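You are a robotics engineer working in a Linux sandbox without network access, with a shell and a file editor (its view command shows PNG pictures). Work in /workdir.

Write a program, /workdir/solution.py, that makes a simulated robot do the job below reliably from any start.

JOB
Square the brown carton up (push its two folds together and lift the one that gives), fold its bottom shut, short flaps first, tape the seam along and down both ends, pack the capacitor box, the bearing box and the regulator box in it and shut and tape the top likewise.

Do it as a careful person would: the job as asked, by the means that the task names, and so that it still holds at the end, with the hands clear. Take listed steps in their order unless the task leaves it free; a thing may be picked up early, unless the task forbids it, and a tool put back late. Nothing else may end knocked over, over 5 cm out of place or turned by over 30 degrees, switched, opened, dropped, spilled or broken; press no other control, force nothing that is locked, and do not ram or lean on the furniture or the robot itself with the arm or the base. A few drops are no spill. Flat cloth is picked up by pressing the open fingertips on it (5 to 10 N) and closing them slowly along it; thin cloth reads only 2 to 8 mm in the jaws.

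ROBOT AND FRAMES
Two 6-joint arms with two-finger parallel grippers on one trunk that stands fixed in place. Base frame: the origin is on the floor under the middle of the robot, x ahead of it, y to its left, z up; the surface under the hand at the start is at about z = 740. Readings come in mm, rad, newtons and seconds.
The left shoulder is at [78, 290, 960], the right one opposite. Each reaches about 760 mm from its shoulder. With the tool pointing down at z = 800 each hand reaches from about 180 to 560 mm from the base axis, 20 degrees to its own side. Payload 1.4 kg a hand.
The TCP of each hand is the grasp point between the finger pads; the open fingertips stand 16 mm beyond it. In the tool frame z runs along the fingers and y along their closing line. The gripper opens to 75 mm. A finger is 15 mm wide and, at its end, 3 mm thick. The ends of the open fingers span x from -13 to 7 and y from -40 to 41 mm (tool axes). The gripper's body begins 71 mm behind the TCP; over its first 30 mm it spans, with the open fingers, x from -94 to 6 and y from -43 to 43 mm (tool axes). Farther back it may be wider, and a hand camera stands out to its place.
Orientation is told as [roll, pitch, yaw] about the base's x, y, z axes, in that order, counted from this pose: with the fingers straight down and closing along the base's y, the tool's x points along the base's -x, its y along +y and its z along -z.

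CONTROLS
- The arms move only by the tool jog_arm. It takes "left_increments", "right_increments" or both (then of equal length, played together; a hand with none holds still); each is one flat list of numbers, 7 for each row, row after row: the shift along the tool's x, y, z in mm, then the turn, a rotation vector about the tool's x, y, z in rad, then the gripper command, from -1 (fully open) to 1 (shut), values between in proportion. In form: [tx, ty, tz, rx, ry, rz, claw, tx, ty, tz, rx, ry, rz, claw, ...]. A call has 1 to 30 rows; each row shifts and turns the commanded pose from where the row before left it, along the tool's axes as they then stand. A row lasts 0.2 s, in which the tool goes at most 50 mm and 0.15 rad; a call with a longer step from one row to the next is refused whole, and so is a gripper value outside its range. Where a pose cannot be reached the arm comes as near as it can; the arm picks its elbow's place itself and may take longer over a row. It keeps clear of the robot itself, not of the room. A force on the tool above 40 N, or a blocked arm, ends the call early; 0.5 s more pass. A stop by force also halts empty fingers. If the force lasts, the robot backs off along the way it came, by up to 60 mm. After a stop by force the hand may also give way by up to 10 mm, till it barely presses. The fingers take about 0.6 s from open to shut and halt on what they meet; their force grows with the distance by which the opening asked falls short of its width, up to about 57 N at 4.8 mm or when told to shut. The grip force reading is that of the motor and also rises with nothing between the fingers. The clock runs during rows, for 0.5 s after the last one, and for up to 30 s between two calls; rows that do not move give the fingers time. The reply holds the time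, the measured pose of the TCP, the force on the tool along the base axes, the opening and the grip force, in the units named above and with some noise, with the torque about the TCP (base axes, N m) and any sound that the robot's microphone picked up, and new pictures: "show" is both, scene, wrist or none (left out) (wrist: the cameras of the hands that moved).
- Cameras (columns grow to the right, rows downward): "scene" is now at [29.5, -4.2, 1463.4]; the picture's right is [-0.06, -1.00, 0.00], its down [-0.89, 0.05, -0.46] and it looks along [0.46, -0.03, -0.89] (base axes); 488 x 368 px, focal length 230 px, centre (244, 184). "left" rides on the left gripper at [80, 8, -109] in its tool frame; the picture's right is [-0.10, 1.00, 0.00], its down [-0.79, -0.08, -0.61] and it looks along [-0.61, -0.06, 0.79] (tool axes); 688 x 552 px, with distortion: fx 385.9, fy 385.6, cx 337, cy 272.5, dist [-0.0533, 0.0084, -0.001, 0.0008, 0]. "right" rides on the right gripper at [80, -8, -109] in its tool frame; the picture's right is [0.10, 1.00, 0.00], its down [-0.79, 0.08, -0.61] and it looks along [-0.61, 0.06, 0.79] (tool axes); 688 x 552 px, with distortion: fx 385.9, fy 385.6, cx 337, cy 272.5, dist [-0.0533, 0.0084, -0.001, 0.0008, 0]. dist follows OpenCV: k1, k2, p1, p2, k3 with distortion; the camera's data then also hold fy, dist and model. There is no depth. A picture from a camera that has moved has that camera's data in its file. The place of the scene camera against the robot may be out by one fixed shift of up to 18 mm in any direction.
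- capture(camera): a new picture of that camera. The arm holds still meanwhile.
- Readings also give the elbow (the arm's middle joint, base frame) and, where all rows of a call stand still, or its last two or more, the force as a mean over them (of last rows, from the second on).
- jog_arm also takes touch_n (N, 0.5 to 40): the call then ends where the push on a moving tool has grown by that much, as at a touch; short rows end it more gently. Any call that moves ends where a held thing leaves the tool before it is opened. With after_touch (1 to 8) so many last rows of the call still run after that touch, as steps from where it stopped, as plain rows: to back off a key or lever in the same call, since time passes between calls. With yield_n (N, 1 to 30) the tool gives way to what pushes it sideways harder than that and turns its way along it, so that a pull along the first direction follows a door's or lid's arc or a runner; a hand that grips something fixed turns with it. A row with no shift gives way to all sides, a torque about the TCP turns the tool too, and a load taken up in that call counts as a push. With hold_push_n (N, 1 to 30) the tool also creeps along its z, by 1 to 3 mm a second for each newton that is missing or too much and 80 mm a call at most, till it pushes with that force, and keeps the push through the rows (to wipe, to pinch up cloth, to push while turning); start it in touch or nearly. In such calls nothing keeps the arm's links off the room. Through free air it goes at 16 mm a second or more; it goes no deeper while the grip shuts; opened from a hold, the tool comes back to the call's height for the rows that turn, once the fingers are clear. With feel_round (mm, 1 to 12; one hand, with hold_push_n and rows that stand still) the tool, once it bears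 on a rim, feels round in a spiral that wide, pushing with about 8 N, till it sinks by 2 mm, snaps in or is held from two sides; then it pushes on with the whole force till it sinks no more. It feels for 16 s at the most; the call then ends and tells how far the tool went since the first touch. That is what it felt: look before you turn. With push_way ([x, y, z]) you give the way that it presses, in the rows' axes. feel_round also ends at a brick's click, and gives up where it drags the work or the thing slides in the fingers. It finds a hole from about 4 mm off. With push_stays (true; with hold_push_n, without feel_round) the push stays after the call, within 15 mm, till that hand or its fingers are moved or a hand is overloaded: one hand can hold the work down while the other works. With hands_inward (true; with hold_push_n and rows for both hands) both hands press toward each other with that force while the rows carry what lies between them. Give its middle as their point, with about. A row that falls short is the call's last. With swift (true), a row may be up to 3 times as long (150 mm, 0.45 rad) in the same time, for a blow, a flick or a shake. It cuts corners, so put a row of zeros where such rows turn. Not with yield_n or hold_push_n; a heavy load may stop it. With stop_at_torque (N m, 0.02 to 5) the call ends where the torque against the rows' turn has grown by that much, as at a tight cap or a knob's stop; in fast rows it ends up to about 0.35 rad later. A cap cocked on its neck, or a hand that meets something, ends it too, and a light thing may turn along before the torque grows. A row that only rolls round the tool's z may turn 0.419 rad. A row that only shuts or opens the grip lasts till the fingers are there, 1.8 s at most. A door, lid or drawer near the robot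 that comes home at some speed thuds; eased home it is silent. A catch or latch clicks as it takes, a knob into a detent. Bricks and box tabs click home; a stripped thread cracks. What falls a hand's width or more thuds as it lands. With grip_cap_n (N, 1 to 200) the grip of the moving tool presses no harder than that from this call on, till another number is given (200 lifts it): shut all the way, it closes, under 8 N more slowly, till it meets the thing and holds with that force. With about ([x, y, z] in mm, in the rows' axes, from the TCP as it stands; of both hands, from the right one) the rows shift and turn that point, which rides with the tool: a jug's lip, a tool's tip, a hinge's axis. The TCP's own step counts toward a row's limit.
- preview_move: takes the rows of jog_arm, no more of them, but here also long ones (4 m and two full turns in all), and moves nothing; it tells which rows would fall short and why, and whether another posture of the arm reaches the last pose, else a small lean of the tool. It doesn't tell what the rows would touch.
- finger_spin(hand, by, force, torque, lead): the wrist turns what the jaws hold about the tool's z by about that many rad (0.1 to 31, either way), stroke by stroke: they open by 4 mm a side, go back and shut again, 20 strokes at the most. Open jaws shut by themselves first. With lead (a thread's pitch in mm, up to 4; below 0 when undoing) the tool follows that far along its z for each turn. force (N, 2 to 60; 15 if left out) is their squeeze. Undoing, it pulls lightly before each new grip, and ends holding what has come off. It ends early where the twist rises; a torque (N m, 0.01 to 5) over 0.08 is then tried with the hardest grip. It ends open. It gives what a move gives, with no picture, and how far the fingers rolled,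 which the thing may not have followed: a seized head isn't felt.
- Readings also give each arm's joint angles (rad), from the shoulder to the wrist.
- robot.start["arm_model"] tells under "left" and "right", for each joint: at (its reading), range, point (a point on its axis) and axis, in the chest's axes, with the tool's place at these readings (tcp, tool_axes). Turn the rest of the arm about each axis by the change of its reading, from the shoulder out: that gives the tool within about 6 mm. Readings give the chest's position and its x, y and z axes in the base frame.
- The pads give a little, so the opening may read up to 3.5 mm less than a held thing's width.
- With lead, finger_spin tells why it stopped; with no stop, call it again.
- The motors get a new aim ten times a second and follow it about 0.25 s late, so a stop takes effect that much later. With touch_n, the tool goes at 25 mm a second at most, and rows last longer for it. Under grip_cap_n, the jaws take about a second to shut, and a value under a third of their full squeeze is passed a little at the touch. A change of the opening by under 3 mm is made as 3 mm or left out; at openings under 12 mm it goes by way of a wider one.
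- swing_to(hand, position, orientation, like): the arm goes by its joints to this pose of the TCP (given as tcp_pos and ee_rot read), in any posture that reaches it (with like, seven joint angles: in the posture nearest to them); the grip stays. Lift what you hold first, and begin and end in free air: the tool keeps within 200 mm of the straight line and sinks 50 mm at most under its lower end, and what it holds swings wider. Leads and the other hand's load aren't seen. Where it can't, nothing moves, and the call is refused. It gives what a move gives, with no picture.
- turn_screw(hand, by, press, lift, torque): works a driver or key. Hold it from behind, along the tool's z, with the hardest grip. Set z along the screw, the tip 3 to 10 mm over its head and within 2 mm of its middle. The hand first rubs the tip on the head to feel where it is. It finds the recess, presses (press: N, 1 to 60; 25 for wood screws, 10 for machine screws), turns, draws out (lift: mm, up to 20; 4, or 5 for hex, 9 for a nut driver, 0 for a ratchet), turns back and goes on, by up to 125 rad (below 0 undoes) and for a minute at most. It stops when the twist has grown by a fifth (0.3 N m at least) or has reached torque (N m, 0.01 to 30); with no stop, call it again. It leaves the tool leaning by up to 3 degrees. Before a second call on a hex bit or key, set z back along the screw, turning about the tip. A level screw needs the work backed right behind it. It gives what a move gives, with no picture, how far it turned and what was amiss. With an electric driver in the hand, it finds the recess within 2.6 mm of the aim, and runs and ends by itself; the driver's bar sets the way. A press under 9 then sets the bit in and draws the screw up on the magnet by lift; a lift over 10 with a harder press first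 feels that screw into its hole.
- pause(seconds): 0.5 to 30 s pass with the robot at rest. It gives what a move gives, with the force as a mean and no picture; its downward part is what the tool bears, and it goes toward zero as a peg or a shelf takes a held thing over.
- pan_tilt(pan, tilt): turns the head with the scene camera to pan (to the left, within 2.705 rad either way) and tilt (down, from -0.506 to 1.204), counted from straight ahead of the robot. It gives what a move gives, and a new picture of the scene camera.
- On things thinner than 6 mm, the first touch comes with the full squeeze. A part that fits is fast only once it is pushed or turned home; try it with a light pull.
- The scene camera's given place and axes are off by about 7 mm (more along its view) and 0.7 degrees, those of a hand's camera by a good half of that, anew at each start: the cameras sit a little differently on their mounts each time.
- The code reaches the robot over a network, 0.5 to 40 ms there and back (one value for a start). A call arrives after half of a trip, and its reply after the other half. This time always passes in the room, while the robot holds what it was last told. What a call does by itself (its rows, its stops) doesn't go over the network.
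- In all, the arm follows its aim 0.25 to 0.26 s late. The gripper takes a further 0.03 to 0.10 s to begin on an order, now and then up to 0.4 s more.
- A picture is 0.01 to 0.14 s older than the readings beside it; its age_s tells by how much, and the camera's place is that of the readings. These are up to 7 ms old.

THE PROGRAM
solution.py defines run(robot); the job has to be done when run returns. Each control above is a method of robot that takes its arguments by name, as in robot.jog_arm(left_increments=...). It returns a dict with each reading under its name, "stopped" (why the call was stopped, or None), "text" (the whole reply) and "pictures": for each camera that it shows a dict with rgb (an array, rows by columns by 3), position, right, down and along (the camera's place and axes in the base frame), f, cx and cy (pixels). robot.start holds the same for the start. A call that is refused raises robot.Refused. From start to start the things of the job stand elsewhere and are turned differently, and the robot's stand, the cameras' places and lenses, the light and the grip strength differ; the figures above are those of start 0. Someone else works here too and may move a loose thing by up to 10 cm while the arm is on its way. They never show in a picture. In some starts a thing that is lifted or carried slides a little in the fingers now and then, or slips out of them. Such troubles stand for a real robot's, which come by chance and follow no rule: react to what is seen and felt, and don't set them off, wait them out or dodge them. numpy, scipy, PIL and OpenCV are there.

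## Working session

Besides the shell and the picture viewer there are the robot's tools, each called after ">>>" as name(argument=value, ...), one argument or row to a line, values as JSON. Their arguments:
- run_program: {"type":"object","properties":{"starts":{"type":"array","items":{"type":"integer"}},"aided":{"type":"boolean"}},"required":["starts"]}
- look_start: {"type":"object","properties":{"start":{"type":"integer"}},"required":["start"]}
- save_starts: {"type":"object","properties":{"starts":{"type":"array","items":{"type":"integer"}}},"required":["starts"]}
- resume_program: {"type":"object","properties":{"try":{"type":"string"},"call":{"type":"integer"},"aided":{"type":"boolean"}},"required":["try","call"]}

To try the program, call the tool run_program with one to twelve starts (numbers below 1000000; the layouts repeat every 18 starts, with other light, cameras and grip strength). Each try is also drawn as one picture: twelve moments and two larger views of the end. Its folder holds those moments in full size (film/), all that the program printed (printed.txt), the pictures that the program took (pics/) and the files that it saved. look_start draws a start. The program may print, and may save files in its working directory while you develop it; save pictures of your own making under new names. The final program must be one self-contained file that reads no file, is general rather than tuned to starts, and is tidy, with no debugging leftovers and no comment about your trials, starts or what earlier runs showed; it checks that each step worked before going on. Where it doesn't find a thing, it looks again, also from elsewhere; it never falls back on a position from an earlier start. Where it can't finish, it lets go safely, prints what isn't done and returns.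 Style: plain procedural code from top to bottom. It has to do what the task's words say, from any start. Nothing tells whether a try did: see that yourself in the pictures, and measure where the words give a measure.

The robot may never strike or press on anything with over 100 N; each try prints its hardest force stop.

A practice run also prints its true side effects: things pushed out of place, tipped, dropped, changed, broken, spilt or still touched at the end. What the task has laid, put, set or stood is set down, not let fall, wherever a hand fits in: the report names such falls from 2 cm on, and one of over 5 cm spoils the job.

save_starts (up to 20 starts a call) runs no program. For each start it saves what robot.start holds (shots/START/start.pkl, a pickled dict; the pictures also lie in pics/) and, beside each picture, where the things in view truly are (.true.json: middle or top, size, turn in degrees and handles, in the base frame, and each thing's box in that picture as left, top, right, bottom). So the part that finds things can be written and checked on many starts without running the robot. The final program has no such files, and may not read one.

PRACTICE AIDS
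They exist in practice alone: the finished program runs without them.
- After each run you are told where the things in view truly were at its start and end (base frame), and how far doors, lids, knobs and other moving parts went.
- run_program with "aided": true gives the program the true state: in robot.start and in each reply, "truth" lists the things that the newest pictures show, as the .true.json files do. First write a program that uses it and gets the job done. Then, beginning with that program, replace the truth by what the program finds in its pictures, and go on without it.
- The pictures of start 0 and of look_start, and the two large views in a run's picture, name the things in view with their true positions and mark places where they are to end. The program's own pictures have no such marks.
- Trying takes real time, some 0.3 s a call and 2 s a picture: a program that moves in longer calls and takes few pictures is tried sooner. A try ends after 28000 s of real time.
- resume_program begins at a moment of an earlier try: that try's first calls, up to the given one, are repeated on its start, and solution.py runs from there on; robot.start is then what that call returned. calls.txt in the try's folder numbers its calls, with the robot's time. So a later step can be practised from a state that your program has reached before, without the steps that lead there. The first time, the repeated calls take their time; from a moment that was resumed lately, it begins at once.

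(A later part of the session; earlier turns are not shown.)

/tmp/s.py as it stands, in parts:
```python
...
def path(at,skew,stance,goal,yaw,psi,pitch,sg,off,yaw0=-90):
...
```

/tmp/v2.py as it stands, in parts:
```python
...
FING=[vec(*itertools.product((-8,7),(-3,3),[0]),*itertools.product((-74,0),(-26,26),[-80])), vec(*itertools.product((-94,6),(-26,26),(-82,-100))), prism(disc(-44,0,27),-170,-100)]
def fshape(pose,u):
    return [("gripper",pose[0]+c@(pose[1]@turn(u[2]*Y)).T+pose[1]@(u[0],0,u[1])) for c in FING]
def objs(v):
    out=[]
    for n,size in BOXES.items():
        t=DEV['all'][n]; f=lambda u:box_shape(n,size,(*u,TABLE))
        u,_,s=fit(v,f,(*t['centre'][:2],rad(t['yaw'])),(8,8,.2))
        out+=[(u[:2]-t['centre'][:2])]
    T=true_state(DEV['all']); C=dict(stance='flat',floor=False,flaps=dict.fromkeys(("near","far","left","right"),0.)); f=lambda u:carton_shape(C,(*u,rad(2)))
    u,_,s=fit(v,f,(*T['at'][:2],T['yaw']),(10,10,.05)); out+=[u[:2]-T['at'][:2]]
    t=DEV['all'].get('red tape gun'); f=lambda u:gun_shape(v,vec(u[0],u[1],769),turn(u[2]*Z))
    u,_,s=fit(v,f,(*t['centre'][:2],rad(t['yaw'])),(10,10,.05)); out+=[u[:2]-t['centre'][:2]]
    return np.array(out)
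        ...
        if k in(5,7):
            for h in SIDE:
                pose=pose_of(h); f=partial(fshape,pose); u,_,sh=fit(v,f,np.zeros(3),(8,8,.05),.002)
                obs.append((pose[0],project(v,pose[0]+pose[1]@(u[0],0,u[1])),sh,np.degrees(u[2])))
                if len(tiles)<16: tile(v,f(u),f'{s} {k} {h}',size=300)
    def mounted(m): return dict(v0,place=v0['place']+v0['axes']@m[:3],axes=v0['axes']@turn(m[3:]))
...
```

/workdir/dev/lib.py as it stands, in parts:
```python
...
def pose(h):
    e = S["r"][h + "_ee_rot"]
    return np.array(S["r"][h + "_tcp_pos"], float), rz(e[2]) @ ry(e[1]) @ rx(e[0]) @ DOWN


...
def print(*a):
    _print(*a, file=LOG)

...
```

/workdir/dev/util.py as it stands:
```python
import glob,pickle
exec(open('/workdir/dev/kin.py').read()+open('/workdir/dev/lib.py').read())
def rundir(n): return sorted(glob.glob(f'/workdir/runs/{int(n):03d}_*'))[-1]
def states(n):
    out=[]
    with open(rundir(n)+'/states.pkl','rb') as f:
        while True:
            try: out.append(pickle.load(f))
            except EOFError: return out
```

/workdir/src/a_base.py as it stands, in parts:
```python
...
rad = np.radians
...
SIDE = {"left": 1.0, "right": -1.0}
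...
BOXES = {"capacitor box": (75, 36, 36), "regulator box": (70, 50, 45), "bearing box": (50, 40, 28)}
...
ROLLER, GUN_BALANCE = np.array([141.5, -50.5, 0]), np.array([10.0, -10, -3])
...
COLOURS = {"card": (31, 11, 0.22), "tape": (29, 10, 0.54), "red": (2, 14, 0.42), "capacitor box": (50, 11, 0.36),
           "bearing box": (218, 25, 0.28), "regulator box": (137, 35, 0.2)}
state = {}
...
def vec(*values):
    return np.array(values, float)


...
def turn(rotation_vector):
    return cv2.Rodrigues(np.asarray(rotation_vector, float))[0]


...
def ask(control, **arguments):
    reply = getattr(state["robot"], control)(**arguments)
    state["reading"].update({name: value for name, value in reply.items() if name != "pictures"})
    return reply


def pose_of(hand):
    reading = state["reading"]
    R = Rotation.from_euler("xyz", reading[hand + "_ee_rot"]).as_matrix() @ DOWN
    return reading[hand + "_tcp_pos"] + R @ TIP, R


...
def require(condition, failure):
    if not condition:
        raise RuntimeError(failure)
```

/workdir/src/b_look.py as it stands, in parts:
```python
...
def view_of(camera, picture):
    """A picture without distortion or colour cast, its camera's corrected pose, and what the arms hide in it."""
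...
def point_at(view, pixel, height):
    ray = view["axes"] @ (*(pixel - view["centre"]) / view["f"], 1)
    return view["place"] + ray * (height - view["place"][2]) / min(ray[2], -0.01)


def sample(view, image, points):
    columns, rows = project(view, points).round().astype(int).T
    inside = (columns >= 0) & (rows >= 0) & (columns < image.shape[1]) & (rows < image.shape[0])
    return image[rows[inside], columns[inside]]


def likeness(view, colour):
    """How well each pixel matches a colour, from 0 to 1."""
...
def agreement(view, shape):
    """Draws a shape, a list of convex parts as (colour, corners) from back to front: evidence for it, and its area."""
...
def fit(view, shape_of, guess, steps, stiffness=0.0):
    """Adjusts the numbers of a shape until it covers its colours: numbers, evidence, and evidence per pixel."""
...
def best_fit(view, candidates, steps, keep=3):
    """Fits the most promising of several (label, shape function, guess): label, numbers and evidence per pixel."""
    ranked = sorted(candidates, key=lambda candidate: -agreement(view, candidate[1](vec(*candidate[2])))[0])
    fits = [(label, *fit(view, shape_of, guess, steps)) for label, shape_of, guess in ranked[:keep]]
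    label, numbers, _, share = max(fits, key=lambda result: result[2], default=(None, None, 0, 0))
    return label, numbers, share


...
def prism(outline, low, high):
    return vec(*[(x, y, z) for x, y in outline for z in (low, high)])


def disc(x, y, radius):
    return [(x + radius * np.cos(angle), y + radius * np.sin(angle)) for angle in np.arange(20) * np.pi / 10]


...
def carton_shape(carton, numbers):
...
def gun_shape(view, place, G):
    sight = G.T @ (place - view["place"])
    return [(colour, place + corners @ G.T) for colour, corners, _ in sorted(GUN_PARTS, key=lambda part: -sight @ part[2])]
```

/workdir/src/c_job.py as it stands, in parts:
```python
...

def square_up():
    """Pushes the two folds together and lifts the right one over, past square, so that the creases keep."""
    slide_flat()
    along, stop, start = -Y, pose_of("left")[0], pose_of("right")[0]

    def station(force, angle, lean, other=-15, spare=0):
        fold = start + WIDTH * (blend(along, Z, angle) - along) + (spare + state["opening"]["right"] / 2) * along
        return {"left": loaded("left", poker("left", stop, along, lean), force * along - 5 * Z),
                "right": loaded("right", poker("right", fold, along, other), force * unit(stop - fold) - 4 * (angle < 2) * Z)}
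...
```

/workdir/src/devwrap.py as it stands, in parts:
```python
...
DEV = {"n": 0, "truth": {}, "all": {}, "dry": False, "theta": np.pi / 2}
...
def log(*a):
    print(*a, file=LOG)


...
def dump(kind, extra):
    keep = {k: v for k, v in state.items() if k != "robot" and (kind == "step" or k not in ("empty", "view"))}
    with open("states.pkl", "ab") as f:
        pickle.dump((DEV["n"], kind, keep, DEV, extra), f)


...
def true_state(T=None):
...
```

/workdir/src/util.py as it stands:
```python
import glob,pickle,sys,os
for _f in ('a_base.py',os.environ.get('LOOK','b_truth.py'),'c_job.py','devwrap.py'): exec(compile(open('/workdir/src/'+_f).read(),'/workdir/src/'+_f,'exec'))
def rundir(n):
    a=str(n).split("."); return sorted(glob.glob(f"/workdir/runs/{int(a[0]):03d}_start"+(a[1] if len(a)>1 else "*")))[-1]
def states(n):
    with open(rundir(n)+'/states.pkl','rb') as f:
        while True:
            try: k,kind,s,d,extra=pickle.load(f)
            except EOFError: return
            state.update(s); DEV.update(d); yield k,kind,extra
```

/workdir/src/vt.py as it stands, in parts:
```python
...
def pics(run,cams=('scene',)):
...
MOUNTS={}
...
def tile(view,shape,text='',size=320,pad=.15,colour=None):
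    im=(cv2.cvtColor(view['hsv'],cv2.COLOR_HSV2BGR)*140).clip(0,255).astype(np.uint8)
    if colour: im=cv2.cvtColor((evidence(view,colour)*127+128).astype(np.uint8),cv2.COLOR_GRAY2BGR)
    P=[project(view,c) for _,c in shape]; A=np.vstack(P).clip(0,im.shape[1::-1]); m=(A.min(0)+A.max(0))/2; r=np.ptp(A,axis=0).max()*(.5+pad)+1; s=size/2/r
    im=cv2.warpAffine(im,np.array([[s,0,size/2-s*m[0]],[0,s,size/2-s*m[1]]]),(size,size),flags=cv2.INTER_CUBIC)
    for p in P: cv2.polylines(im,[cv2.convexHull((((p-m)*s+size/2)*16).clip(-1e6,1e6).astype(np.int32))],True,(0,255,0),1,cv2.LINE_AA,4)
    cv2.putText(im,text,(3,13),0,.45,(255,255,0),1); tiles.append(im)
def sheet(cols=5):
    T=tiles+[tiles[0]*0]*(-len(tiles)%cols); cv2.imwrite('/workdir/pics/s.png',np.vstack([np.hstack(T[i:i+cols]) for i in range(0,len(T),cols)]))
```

View /workdir/pics/s.png

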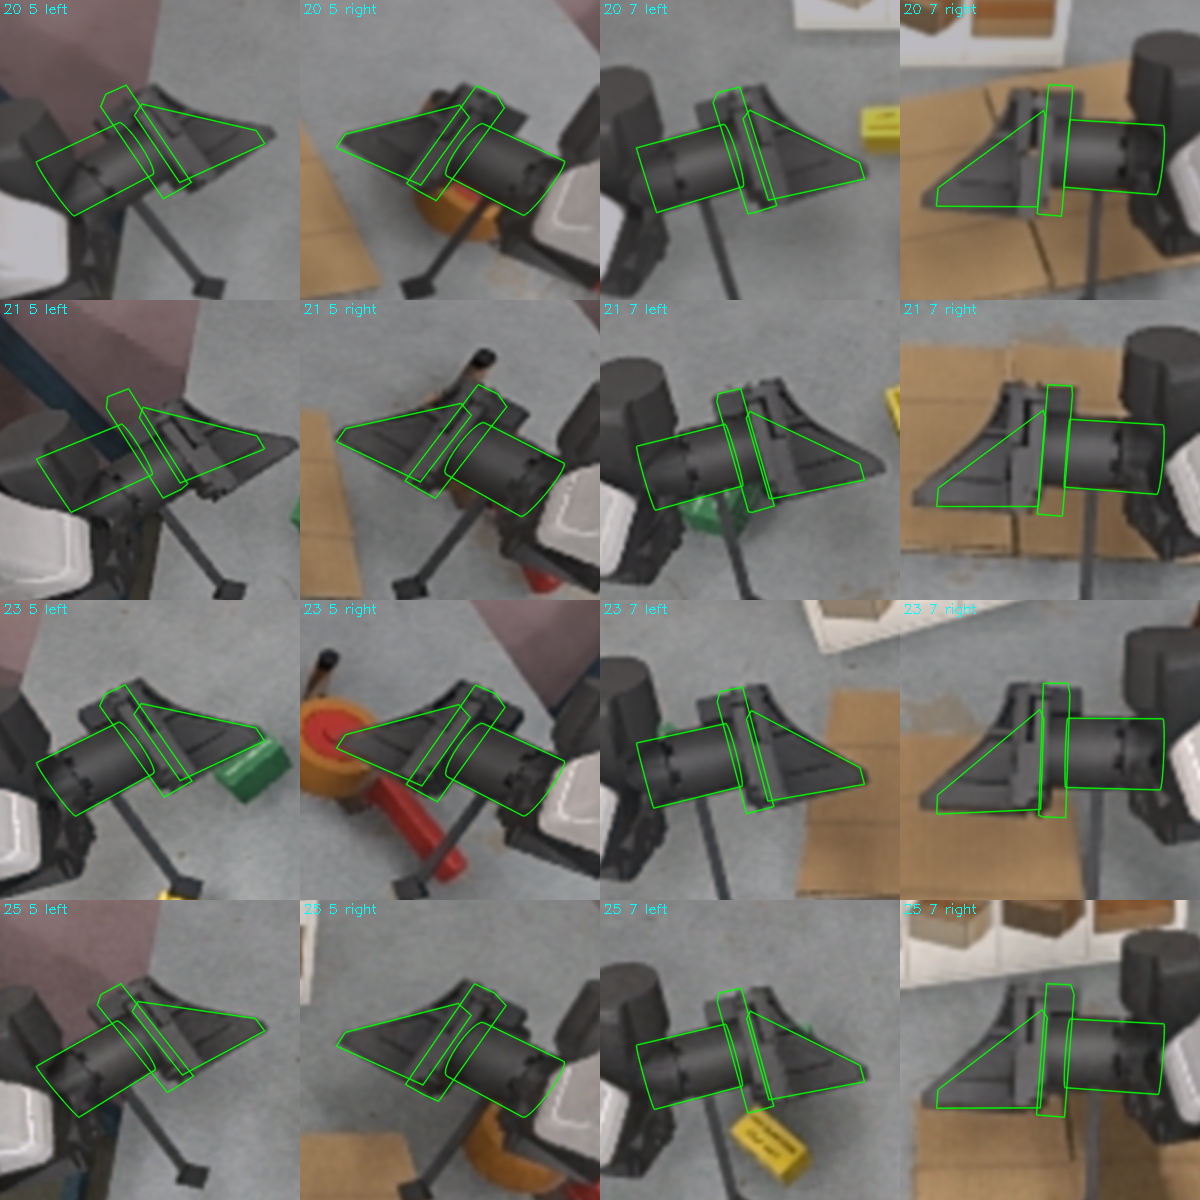

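```bash
cd /workdir/src; python3 - <<'E'
s=open('/tmp/v2.py').read()
a=s.index('FING=');b=s.index('def objs')
s=s[:a]+'''
def fshape(pose,u):
    P=lambda pts:pose[0]+vec(*[(x+u[0],0,z+u[1]) for x,z in pts])@pose[1].T
    return [("same",P([(-18,10),(17,10),(14,-42),(-48,-42)])),("changed",P([(-8,0),(7,0),(4,-42),(-34,-42)]))]
def rgb(v): return cv2.cvtColor(v['hsv'],cv2.COLOR_HSV2RGB)
'''+s[b:]
s=s.replace("            for h in SIDE:\n","            d=np.abs(np.log((rgb(v)+.05)/(rgb(v0)+.05))).max(2); e=np.clip((d-.25)/.1,-1,1); v['evidence'].update(changed=e,same=-e)\n            for h in SIDE:\n")
s=s.replace("u,_,sh=fit(v,f,np.zeros(3),(8,8,.05),.002)","_,u,sh=best_fit(v,[(0,f,g) for g in itertools.product(range(-24,25,8),repeat=2)],(4,4),1)").replace(",np.degrees(u[2])",",0").replace("size=300)","size=300,pad=.4,colour='changed' if s==21 else None)")
open('/tmp/v2.py','w').write(s)
E
python3 /tmp/v2.py
```

```text
20 [-7.1  9.5  2.5] [-0.3 -0.3 -0. ] res px [ 0.3  1.  -0.7  1.1 -2.5  1.   2.  -3.3] [0.83, 0.81, 0.84, 0.77] [0 0 0 0]
    raw [18. -9.] [ 16. -10.] [15. -9.] [ 18. -11.] [ 29. -16.]  cal [2. 4.] [4. 3.] [3. 1.] [4. 5.] [14.  6.]
21 [ 2.5 -1.5 12.9] [-0.   0.   0.3] res px [ 0.6 -0.7 -0.6  3.   0.4 -0.7 -0.2 -0.7] [0.8, 0.82, 0.83, 0.77] [0 0 0 0]
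    raw [-0.  6.] [-4. 10.] [-3.  1.] [1. 0.] [16. -9.]  cal [1. 1.] [-1.  2.] [ 1. -1.] [ 2. -0.] [14. -4.]
23 [ 2.4  8.2 -9.1] [-0.2  0.2  0.4] res px [-0.  -0.1  3.3  2.3 -1.1 -2.  -0.5  1.1] [0.8, 0.73, 0.76, 0.77] [0 0 0 0]
    raw [8. 6.] [13.  4.] [7. 1.] [ 8. -3.] [17. -7.]  cal [-3.  5.] [1. 2.] [-6.  1.] [-7. -5.] [ -1. -11.]
25 [ 12.2  -1.3 -11. ] [0.  0.5 0.4] res px [-0.5 -0.7  3.6  1.5  0.5 -1.2 -1.2  0.4] [0.8, 0.78, 0.77, 0.7] [0 0 0 0]
    raw [-1. 15.] [-3. 16.] [ 2. 15.] [ 5. 19.] [14. 27.]  cal [-1. -1.] [-3. -0.] [ 0. -0.] [-1. -1.] [ 6. -1.]
26 [11.1  5.8  3.9] [-0.2  0.1  0.1] res px [-0.3  0.8 -1.   1.2 -0.3 -1.7  4.2  0.2] [0.79, 0.8, 0.84, 0.79] [0 0 0 0]
    raw [14. 13.] [17. 15.] [14. 14.] [12. 12.] [19. 10.]  cal [3. 1.] [3. 1.] [2. 1.] [-0.  2.] [4. 5.]
29 [-3.1  6.1  7.1] [-0.2 -0.4 -0.1] res px [-1.7  0.6 -2.7  1.   2.   0.3  1.3 -1.3] [0.77, 0.8, 0.76, 0.8] [0 0 0 0]
    raw [ 4. -4.] [ 8. -3.] [ 9. -5.] [  4. -11.] [ 13. -20.]  cal [-2.  3.] [-1.  2.] [-2.  3.] [-2.  1.] [5. 0.]
32 [10.3  7.5 -2.7] [-0.3  0.1  0.5] res px [-2.3 -0.7 -0.5  6.5  0.5 -1.1  8.   0.2] [0.82, 0.52, 0.77, 0.72] [0 0 0 0]
    raw [12. 16.] [18. 18.] [11. 17.] [16. 11.] [32.  6.]  cal [-1.  6.] [1. 7.] [-2.  6.] [0. 4.] [11.  2.]
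35 [ 2.8 -0.5  6.2] [-0.   0.   0.4] res px [-0.6 -0.2 -0.1  3.1  3.1 -1.6 -1.2 -0.3] [0.79, 0.81, 0.74, 0.78] [0 0 0 0]
    raw [-1.  5.] [-1.  7.] [-4.  6.] [18.  1.] [12.  0.]  cal [1. 1.] [0. 2.] [-1.  1.] [21. -1.] [10.  2.]
[-0.   2.7  0.5  2.3 -0.6  1.6  2.   0.5  8.  -0.1] [2.1 2.3 2.1 1.8 2.7 2.2 7.6 3.  5.1 5. ]
[ 6.8  6.   8.   7.1  6.2  5.1 10.1  2.2 18.8 -1.3] [ 6.9  8.1  8.7  9.1  6.7  9.1  6.4 10.3  7.  14.4]
```

View /workdir/pics/s.png

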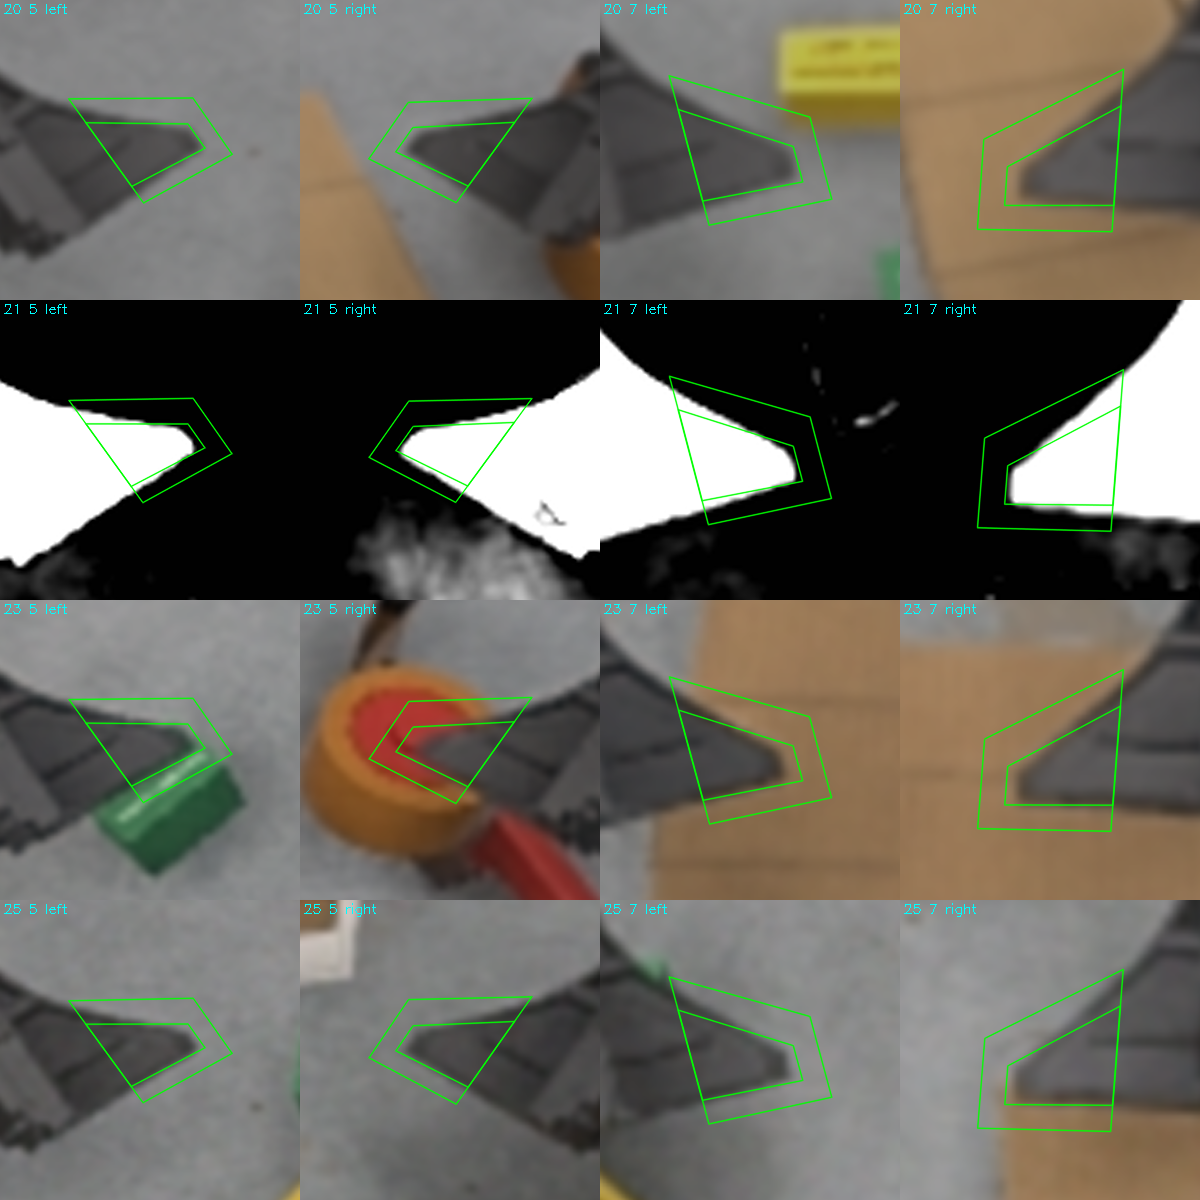

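```bash
cd /workdir/src; sed -i 's/P(\[(-18,10),(17,10),(14,-42),(-48,-42)\])/P([(-16,10),(16,10),(18,-38),(-52,-38)])/; s/P(\[(-8,0),(7,0),(4,-42),(-34,-42)\])/P([(-9,0),(6,0),(8,-38),(-39,-38)])/; s/(d-.25)/(d-.3)/' /tmp/v2.py; cat >> /tmp/v2.py <<'E'
E
sed -i "s/    a,b=objs(v0),objs(mounted(m));/    pickle.dump(m,open(f'\/tmp\/mount{s}.pkl','wb')); a,b=objs(v0),objs(mounted(m));/" /tmp/v2.py; python3 /tmp/v2.py | cut -c1-170 | sed 's/raw.*cal/cal/'
python3 - <<'E'
import cv2,numpy as np,glob
a=cv2.resize(cv2.imread('/workdir/runs/072_start35/c0003_scene.png')[50:250,150:470],None,fx=2.76,fy=2.76,interpolation=cv2.INTER_CUBIC)[:,:688]
fs=sorted(glob.glob('/workdir/runs/063_start0/c*_right.png')); print(fs)
b=[cv2.imread(f) for f in fs[1:3]]
c=cv2.imread(sorted(glob.glob('/workdir/runs/070_start0/c*_left.png'))[3])
cv2.imwrite('/workdir/pics/s.png',np.vstack([np.hstack([a,b[0]]),np.hstack([b[1],c])]))
E
```

```text
20 [-8.2  9.  12. ] [-0.2 -0.3 -0.1] res px [ 0.5  0.4 -0.7  0.4  0.4  1.6 -1.  -1.6] [0.93, 0.93, 0.92, 0.91] [0 0 0 0]
    cal [4. 4.] [7. 3.] [8. 2.] [7. 7.] [17. 12.]
21 [ 3.1 -1.6 23. ] [0.  0.1 0.3] res px [ 1.1 -1.6 -0.2  1.5  1.8 -0.4 -2.9  0.3] [0.92, 0.92, 0.93, 0.9] [0 0 0 0]
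    cal [ 2. -1.] [ 1. -3.] [ 4. -3.] [2. 0.] [14. -1.]
23 [3.4 7.6 2.4] [-0.2  0.2  0.3] res px [ 0.4 -0.4  1.   1.1  1.3 -1.5 -3.6  2. ] [0.9, 0.88, 0.91, 0.9] [0 0 0 0]
    cal [-2. -1.] [-0. -3.] [-3. -3.] [-5. -7.] [-1. -8.]
25 [13.8 -1.4 -3.2] [0.1 0.4 0.4] res px [-0.3 -1.5  1.9  0.7  2.9 -0.9 -3.8  1.6] [0.9, 0.9, 0.78, 0.84] [0 0 0 0]
    cal [-1. -5.] [-3. -3.] [ 2. -3.] [ 0. -1.] [8. 2.]
26 [11.2  4.9 21.3] [-0.2  0.3  0.1] res px [ 1.2 -0.5 -0.5  0.   0.7 -0.3 -0.5  1.5] [0.93, 0.92, 0.91, 0.93] [0 0 0 0]
    cal [ 8. -2.] [ 4. -5.] [ 7. -4.] [3. 3.] [ 4. 14.]
29 [-5.4  6.4 19.5] [-0.2 -0.3 -0.1] res px [-0.3  0.  -1.4 -0.1  5.5  1.  -1.6 -0.3] [0.85, 0.92, 0.82, 0.93] [0 0 0 0]
    cal [3. 1.] [-1. -1.] [-1.  1.] [2. 3.] [7. 8.]
32 [14.1  7.4 -4.5] [-0.3  0.2  0.6] res px [-1.1 -1.2  0.6  2.9  0.5 -0.8  1.   0.8] [0.92, 0.91, 0.92, 0.86] [0 0 0 0]
    cal [-1.  0.] [3. 0.] [-2.  1.] [-1. -2.] [10. -6.]
35 [ 3.1 -0.8 18.1] [-0.   0.1  0.4] res px [ 0.2 -1.3 -0.1  1.3  6.4 -0.9 -4.5  0.9] [0.9, 0.93, 0.89, 0.9] [0 0 0 0]
    cal [ 4. -4.] [ 2. -3.] [ 1. -6.] [25. -3.] [13.  6.]
[ 2.  -0.8  1.6 -1.8  1.9 -1.9  4.2  0.2  9.   3.5] [2.9 2.7 2.8 2.4 3.9 2.6 8.6 4.1 5.4 7.4]
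[ 6.8  6.   8.   7.1  6.2  5.1 10.1  2.2 18.8 -1.3] [ 6.9  8.1  8.7  9.1  6.7  9.1  6.4 10.3  7.  14.4]
['/workdir/runs/063_start0/c0146_right.png', '/workdir/runs/063_start0/c0154_right.png', '/workdir/runs/063_start0/c0160_right.png', '/workdir/runs/063_start0/c0348_right.png', '/workdir/runs/063_start0/c0350_right.png', '/workdir/runs/063_start0/c0356_right.png']
```

View /workdir/pics/s.png

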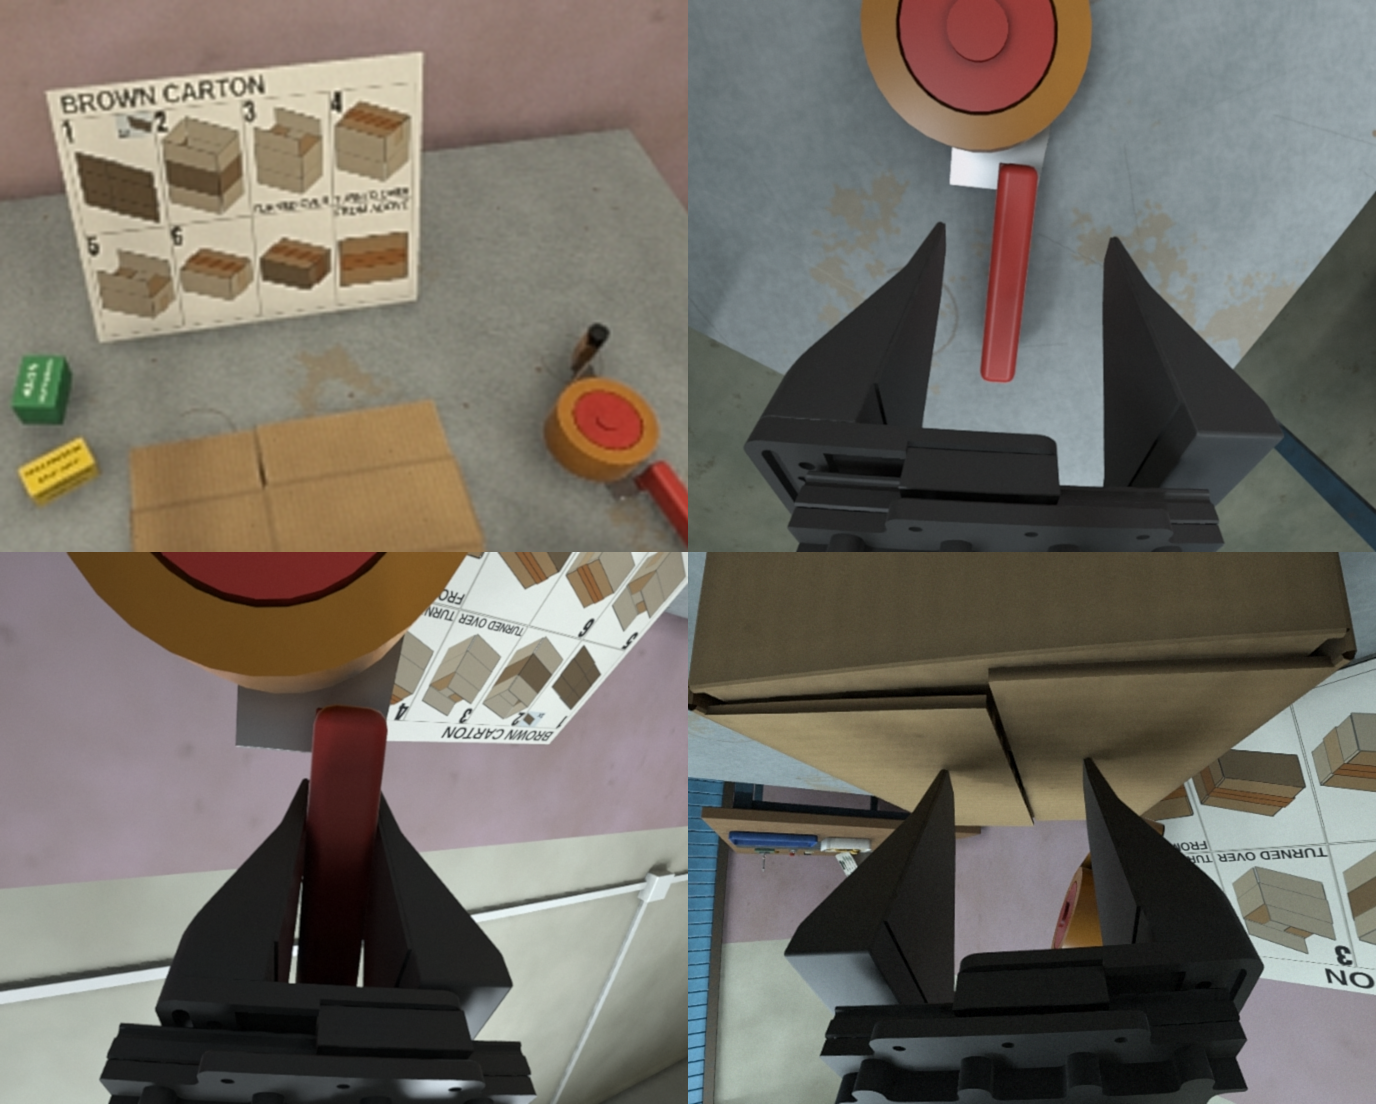

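```bash
cd /workdir/src; sed -i 's/z+u\[1\])/z+u[1]-4)/' /tmp/v2.py; python3 /tmp/v2.py | tail -2
cat > /tmp/v3.py <<'E'
exec(open('/workdir/src/vt.py').read())
last=None
for k,kind,e in states('72.35'):
    t=DEV['all']['brown carton']['centre']
    if t!=last: print(k,kind,t,DEV['all']['brown carton']['yaw'],pose_of('left')[0],pose_of('right')[0])
    last=t
D=[]
for s in (20,21,23,25,26,29,32,35):
    MOUNTS['scene']=pickle.load(open(f'/tmp/mount{s}.pkl','rb')).reshape(2,3)
    k,c,p=next(pics(f'72.{s}')); t=DEV['all'].get('red tape gun')
    if t: D.append([view_of(c,p),vec(*t['centre']),turn(rad(t['yaw'])*Z),np.zeros(6),vec(4,4,.1,.001,.001,.01)])
for run,ks in (('63.0',(154,348,350)),('63.8',None),('63.16',None),('59.17',None),('67.0',None)):
    n=0
    for k,c,p in pics(run,('right',)):
        t=DEV['all']['red tape gun']
        if 'gun in hand' not in state and n<2 and np.linalg.norm(pose_of('right')[0]-t['centre'])<130:
            state['white'][c]=np.median(p['rgb'][20:300].reshape(-1,3),axis=0).astype(np.float32)
            n+=1; D.append([view_of(c,p),vec(*t['centre']),turn(rad(t['yaw'])*Z),np.zeros(6),vec(10,10,8,.06,.06,.06)])
def parts(g):
    x0,x1,y,w,z0,z1,r,a,b,hub,cx,cy=g
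    return (("red", prism(itertools.product((x0,x1), (y-w,y+w)), z0,z1), (-93, -17, 0)),
             ("tape", prism(disc(cx,cy, r), a,b), (33, 7.5, 0)),
             ("tape", prism([(100, -50), (140, -62)], a,b), (100, -48, 0)),
             (None, prism(disc(*ROLLER[:2], 12), b,b+1), (0, 0, 2000)),
             ("red", prism(disc(cx,cy, hub), b,b+1), (0, 0, 2000)))
g=vec(-153,-33,-17,11,-27,7,55,-22,26,38,33,7.5); st=vec(5,5,2,1,4,4,.001,2,.001,2,2,2)
sh=lambda d,u:gun_shape(d[0],d[1]+u[:3],turn(u[3:])@d[2])
for it in range(4):
    GUN_PARTS=parts(g)
    for d in D: d[3],_,s=fit(d[0],partial(sh,d),np.zeros(6),d[4],.002)
    A=[agreement(d[0],sh(d,d[3]))[1] for d in D]
    def cost(c):
        global GUN_PARTS
        GUN_PARTS=parts(g+c*st); return -np.mean([agreement(d[0],sh(d,d[3]))[0]/a for d,a in zip(D,A)])
    r=minimize(cost,np.zeros(12),method='Nelder-Mead',options=dict(initial_simplex=np.eye(13,12,-1),maxfev=500)); g=g+r.x*st; print(g,r.fun)
for d in D: print(d[3][:3],np.degrees(d[3][3:]),end=' | ')
for d in D[:4]+D[8:12]: tile(d[0],sh(d,d[3]),pad=.05)
sheet(4)
E
python3 /tmp/v3.py
```

```text
[-0.2  1.1  0.   0.3 -0.5 -0.   1.5 -0.3  7.2  0.3] [2.8 2.3 2.6 1.9 3.4 2.2 8.1 3.5 4.6 7.6]
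[ 6.8  6.   8.   7.1  6.2  5.1 10.1  2.2 18.8 -1.3] [ 6.9  8.1  8.7  9.1  6.7  9.1  6.4 10.3  7.  14.4]
0 step [290.0, -25.0, 742.0] -90.0 [284.  174.2 990. ] [269.  -33.3 936.4]
[-155.5  -27.1  -18.6    9.2  -19.     9.4   55.   -15.1   26.    35.7   31.7   11.1] -0.6822250134281311
[-155.5  -27.7  -18.7    9.2  -17.8   10.7   55.   -14.7   26.    35.8   31.9   11.7] -0.7372023458667115
[-155.1  -27.5  -18.8    9.3  -17.3   10.9   55.   -14.4   26.    35.9   31.9   12. ] -0.7394230063597091
[-155.1  -27.5  -18.8    9.3  -17.2   11.    55.   -14.3   26.    35.9   31.9   12. ] -0.7434938840179371
[14.2  6.4 -0.1] [-0. -0.  1.] | [10.7 -5.3  0. ] [-0.   0.   0.3] | [ -1.4 -10.5   0. ] [0.  0.  0.1] | [ 4.2 -2.5 -0. ] [-0.  -0.   0.6] | [ 4.2  6.3 -0.1] [-0.  -0.   0.5] | [ 3.4 -0.  -0. ] [-0.   0.   0.3] | [  7.7 -14.8   0. ] [-0.   0.   0.3] | [9.2 0.1 0. ] [-0.  -0.   0.2] | [ 0.  15.8 -7. ] [-0.9  1.2  0.4] | 
```

View /workdir/pics/s.png

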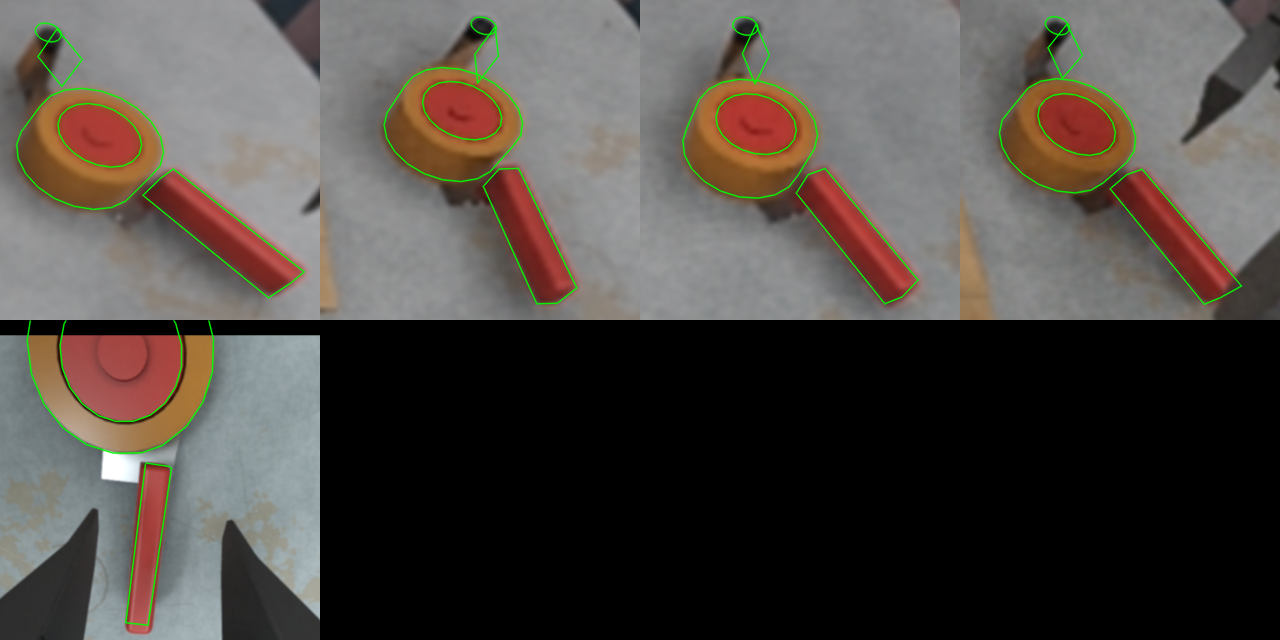

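```bash
cd /workdir/src; ls ../runs/072_start35 | grep -v '^c0'; cat > /tmp/v4.py <<'E'
exec(open('/workdir/src/vt.py').read())
import glob
for d in sorted(glob.glob('/workdir/runs/0[5-7]*')):
    b=os.path.basename(d); r=str(int(b[:3]))+'.'+b.split('start')[1]
    if int(b[:3])<55: continue
    last={}
    try:
      for k,kind,e in states(r):
        for n in (*BOXES,'brown carton','red tape gun'):
            t=DEV['truth'].get(n)
            if not t: continue
            c=vec(*t['centre']); dist=min(np.linalg.norm(pose_of(h)[0]-c) for h in SIDE)
            if n in last and np.linalg.norm(c-last[n][0])>15 and abs(c[2]-last[n][0][2])<2:
                lim={'brown carton':170,'red tape gun':110}.get(n,70)
                if min(dist,last[n][1])>lim and not state.get('holding') and not (n=='brown carton' and DEV['step'] in('square_up',) and pose_of('left')[0][2]<780): print(r,k,DEV['step'],n,last[n][0],c-last[n][0],round(t['yaw']-last[n][2]),round(last[n][1]),round(dist))
            last[n]=c,dist,t['yaw']
    except Exception as ex: print(r,repr(ex)[:50])
for s in (35,29):
  MOUNTS['scene']=pickle.load(open(f'/tmp/mount{s}.pkl','rb')).reshape(2,3)
  k,c,p=next(pics(f'72.{s}')); v=view_of(c,p); T=true_state(DEV['all']); C=dict(stance='flat',floor=False,flaps=dict.fromkeys(("near","far","left","right"),0.))
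  S=carton_shape(C,(*T['at'][:2],T['yaw'],rad(2))); tile(v,S); tile(v,S,colour='card')
sheet(4)
E
python3 /tmp/v4.py
```

```text
calls.txt
film
film.png
log.txt
pics
printed.txt
solution.py
states.pkl
59.17 132 crease_far_flap brown carton [293. -20. 868.] [  30. -242.    1.] 25 208 212
59.8 67 square_up brown carton [ 539. -193.  742.] [-78. 106.   0.] 10 260 393
61.17 3 exp capacitor box [392. 158. 758.] [26. 50.  0.] -1 285 164
69.0 349 fold_right_flap capacitor box [433. -13. 764.] [-12.  10.   0.] 6 190 178
```

View /workdir/pics/s.png

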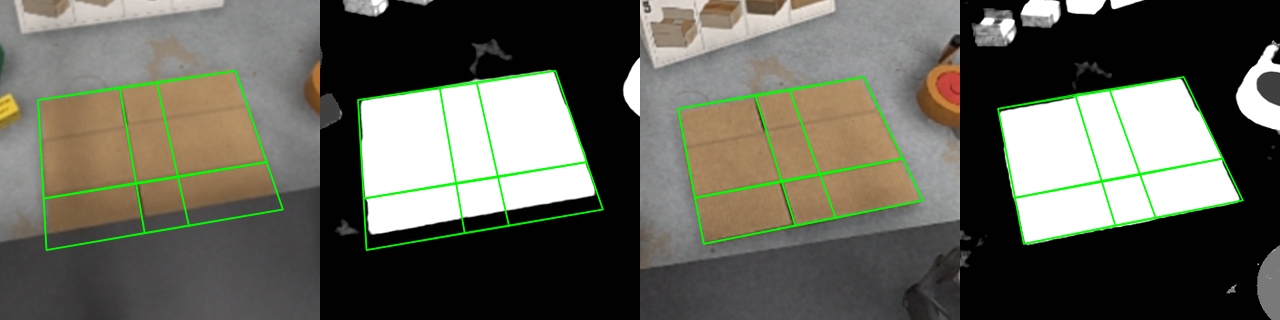

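```bash
cd /workdir/src; cp -r /workdir/src /workdir/dev/src_072
./sub b_look.py <<'E'
    if camera not in state["white"]:
...
def project(view, points):
===>
    cv2.fillConvexPoly(view["hidden"], project(view, SHOULDER_PLATE).astype(np.int32), int(camera == "scene"))
    if camera not in state["white"]:
        seen = sample(view, rgb, state["bare table"])[sample(view, view["hidden"], state["bare table"]) == 0]
        require(len(seen) > 8, f"the {camera} camera does not see the table")
        for _ in range(2):
            seen = seen[np.argsort(np.ptp(seen / np.median(seen, axis=0), axis=1))[:len(seen) * 2 // 3]]
        state["white"][camera] = np.median(seen, axis=0)
    view["rgb"] = rgb / state["white"][camera]
    view["hsv"] = cv2.cvtColor(view["rgb"], cv2.COLOR_RGB2HSV)
    return view


def look(camera, swing=0.0):
    if camera == "scene" and swing != state["head"]:
        ask("pan_tilt", pan=swing - 0.15, tilt=1.0)
        state["head"] = swing
    return view_of(camera, ask("capture", camera=camera)["pictures"][camera])


def project(view, points):
=====
    if colour == "gripper":
...
    middle, spread, least = COLOURS[colour]
===>
    middle, spread, least = COLOURS[colour]
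=====
(1 if colour == "gripper" else against)
===>
against
=====
def best_fit(view, candidates, steps, keep=3):
...
def prism(outline, low, high):
===>
def best_fit(view, candidates, steps, stiffness=0.0, keep=3):
    """Fits the most promising of several (label, shape function, guess): label, numbers and evidence per pixel."""
    ranked = sorted(candidates, key=lambda candidate: -agreement(view, candidate[1](vec(*candidate[2])))[0])
    fits = [(label, *fit(view, shape_of, guess, steps, stiffness)) for label, shape_of, guess in ranked[:keep]]
    label, numbers, _, share = max(fits, key=lambda result: result[2], default=(None, None, 0, 0))
    return label, numbers, share


def displacement(view, shape, pivot):
    """The small shift and turn about a pivot that bring a shape onto its picture, and the evidence per pixel."""
    def moved(numbers):
        return [(colour, pivot + numbers[:3] + (corners - pivot) @ turn(numbers[3:]).T) for colour, corners in shape]

    numbers, _, share = fit(view, moved, np.zeros(6), (7, 7, 7, 0.1, 0.1, 0.1), 0.006)
    return numbers[:3], turn(numbers[3:]), share


def inside_table(place):
    """How far a place is from the table's edge; below 0 it is off the table."""
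    return cv2.pointPolygonTest(state["table"], (float(place[0]), float(place[1])), True)


def patches(view, colour, height, least):
    """Places over the table where at least so many square mm of a colour show, largest first."""
    mask = cv2.morphologyEx((likeness(view, colour) > 0.5).astype(np.uint8), cv2.MORPH_CLOSE, np.ones((5, 5)))
    _, _, stats, middles = cv2.connectedComponentsWithStats(mask)
    places = []
    for i in 1 + np.argsort(-stats[1:, cv2.CC_STAT_AREA]):
        place = point_at(view, middles[i], height)
        area = stats[i, cv2.CC_STAT_AREA] * ((place - view["place"]) @ view["axes"][:, 2] / view["f"]) ** 2
        if area > least and inside_table(place) > (-120 if colour == "red" else 0):
            places.append(place)
    return places[:3]


# ---------------------------------------------------------------- shapes of the things

def prism(outline, low, high):
=====
def carton_shape(carton, numbers):
    x, y, yaw, skew = numbers
    along, across, _ = turn(yaw * Z).T
    lying = carton["stance"] in ("flat", "lying")
===>
def fingertip_shape(pose, numbers):
    outlines = {"unchanged": ((-16, 6), (16, 6), (18, -42), (-52, -42)), "changed": ((-9, -4), (6, -4), (8, -42), (-39, -42))}
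    return [(colour, pose[0] + (outline + numbers) @ pose[1][:, ::2].T) for colour, outline in outlines.items()]


def carton_shape(carton, numbers):
    x, y, yaw, skew = numbers
    along, across, _ = turn(yaw * Z).T
    lying = carton["stance"] == "lying"
=====
GUN_PARTS = (
...
def gun_shape(view, place, G):
===>
XX
E
python3 - <<'E'
s=open('/workdir/src/b_look.py').read()
print('XX' in s, 'displacement' in s)
E
cat sub
```

```text
True True
#!/usr/bin/env python3
"""usage: sub FILE <<< 'old\n===>\nnew\n=====\nold2...'"""
import sys
f=sys.argv[1]; s=open(f).read()
for blk in sys.stdin.read().rstrip('\n').split('\n=====\n'):
    old,new=(blk+'\n').split('\n===>\n'); new=new[:-1]
    if '\n...\n' in old:
        a,b=old.split('\n...\n'); assert s.count(a)==1,(s.count(a),a); i=s.index(a); j=s.index(b,i+len(a))+len(b); s=s[:i]+new+s[j:]
    else:
        assert s.count(old)==1,(s.count(old),old); s=s.replace(old,new)
open(f,'w').write(s)
```

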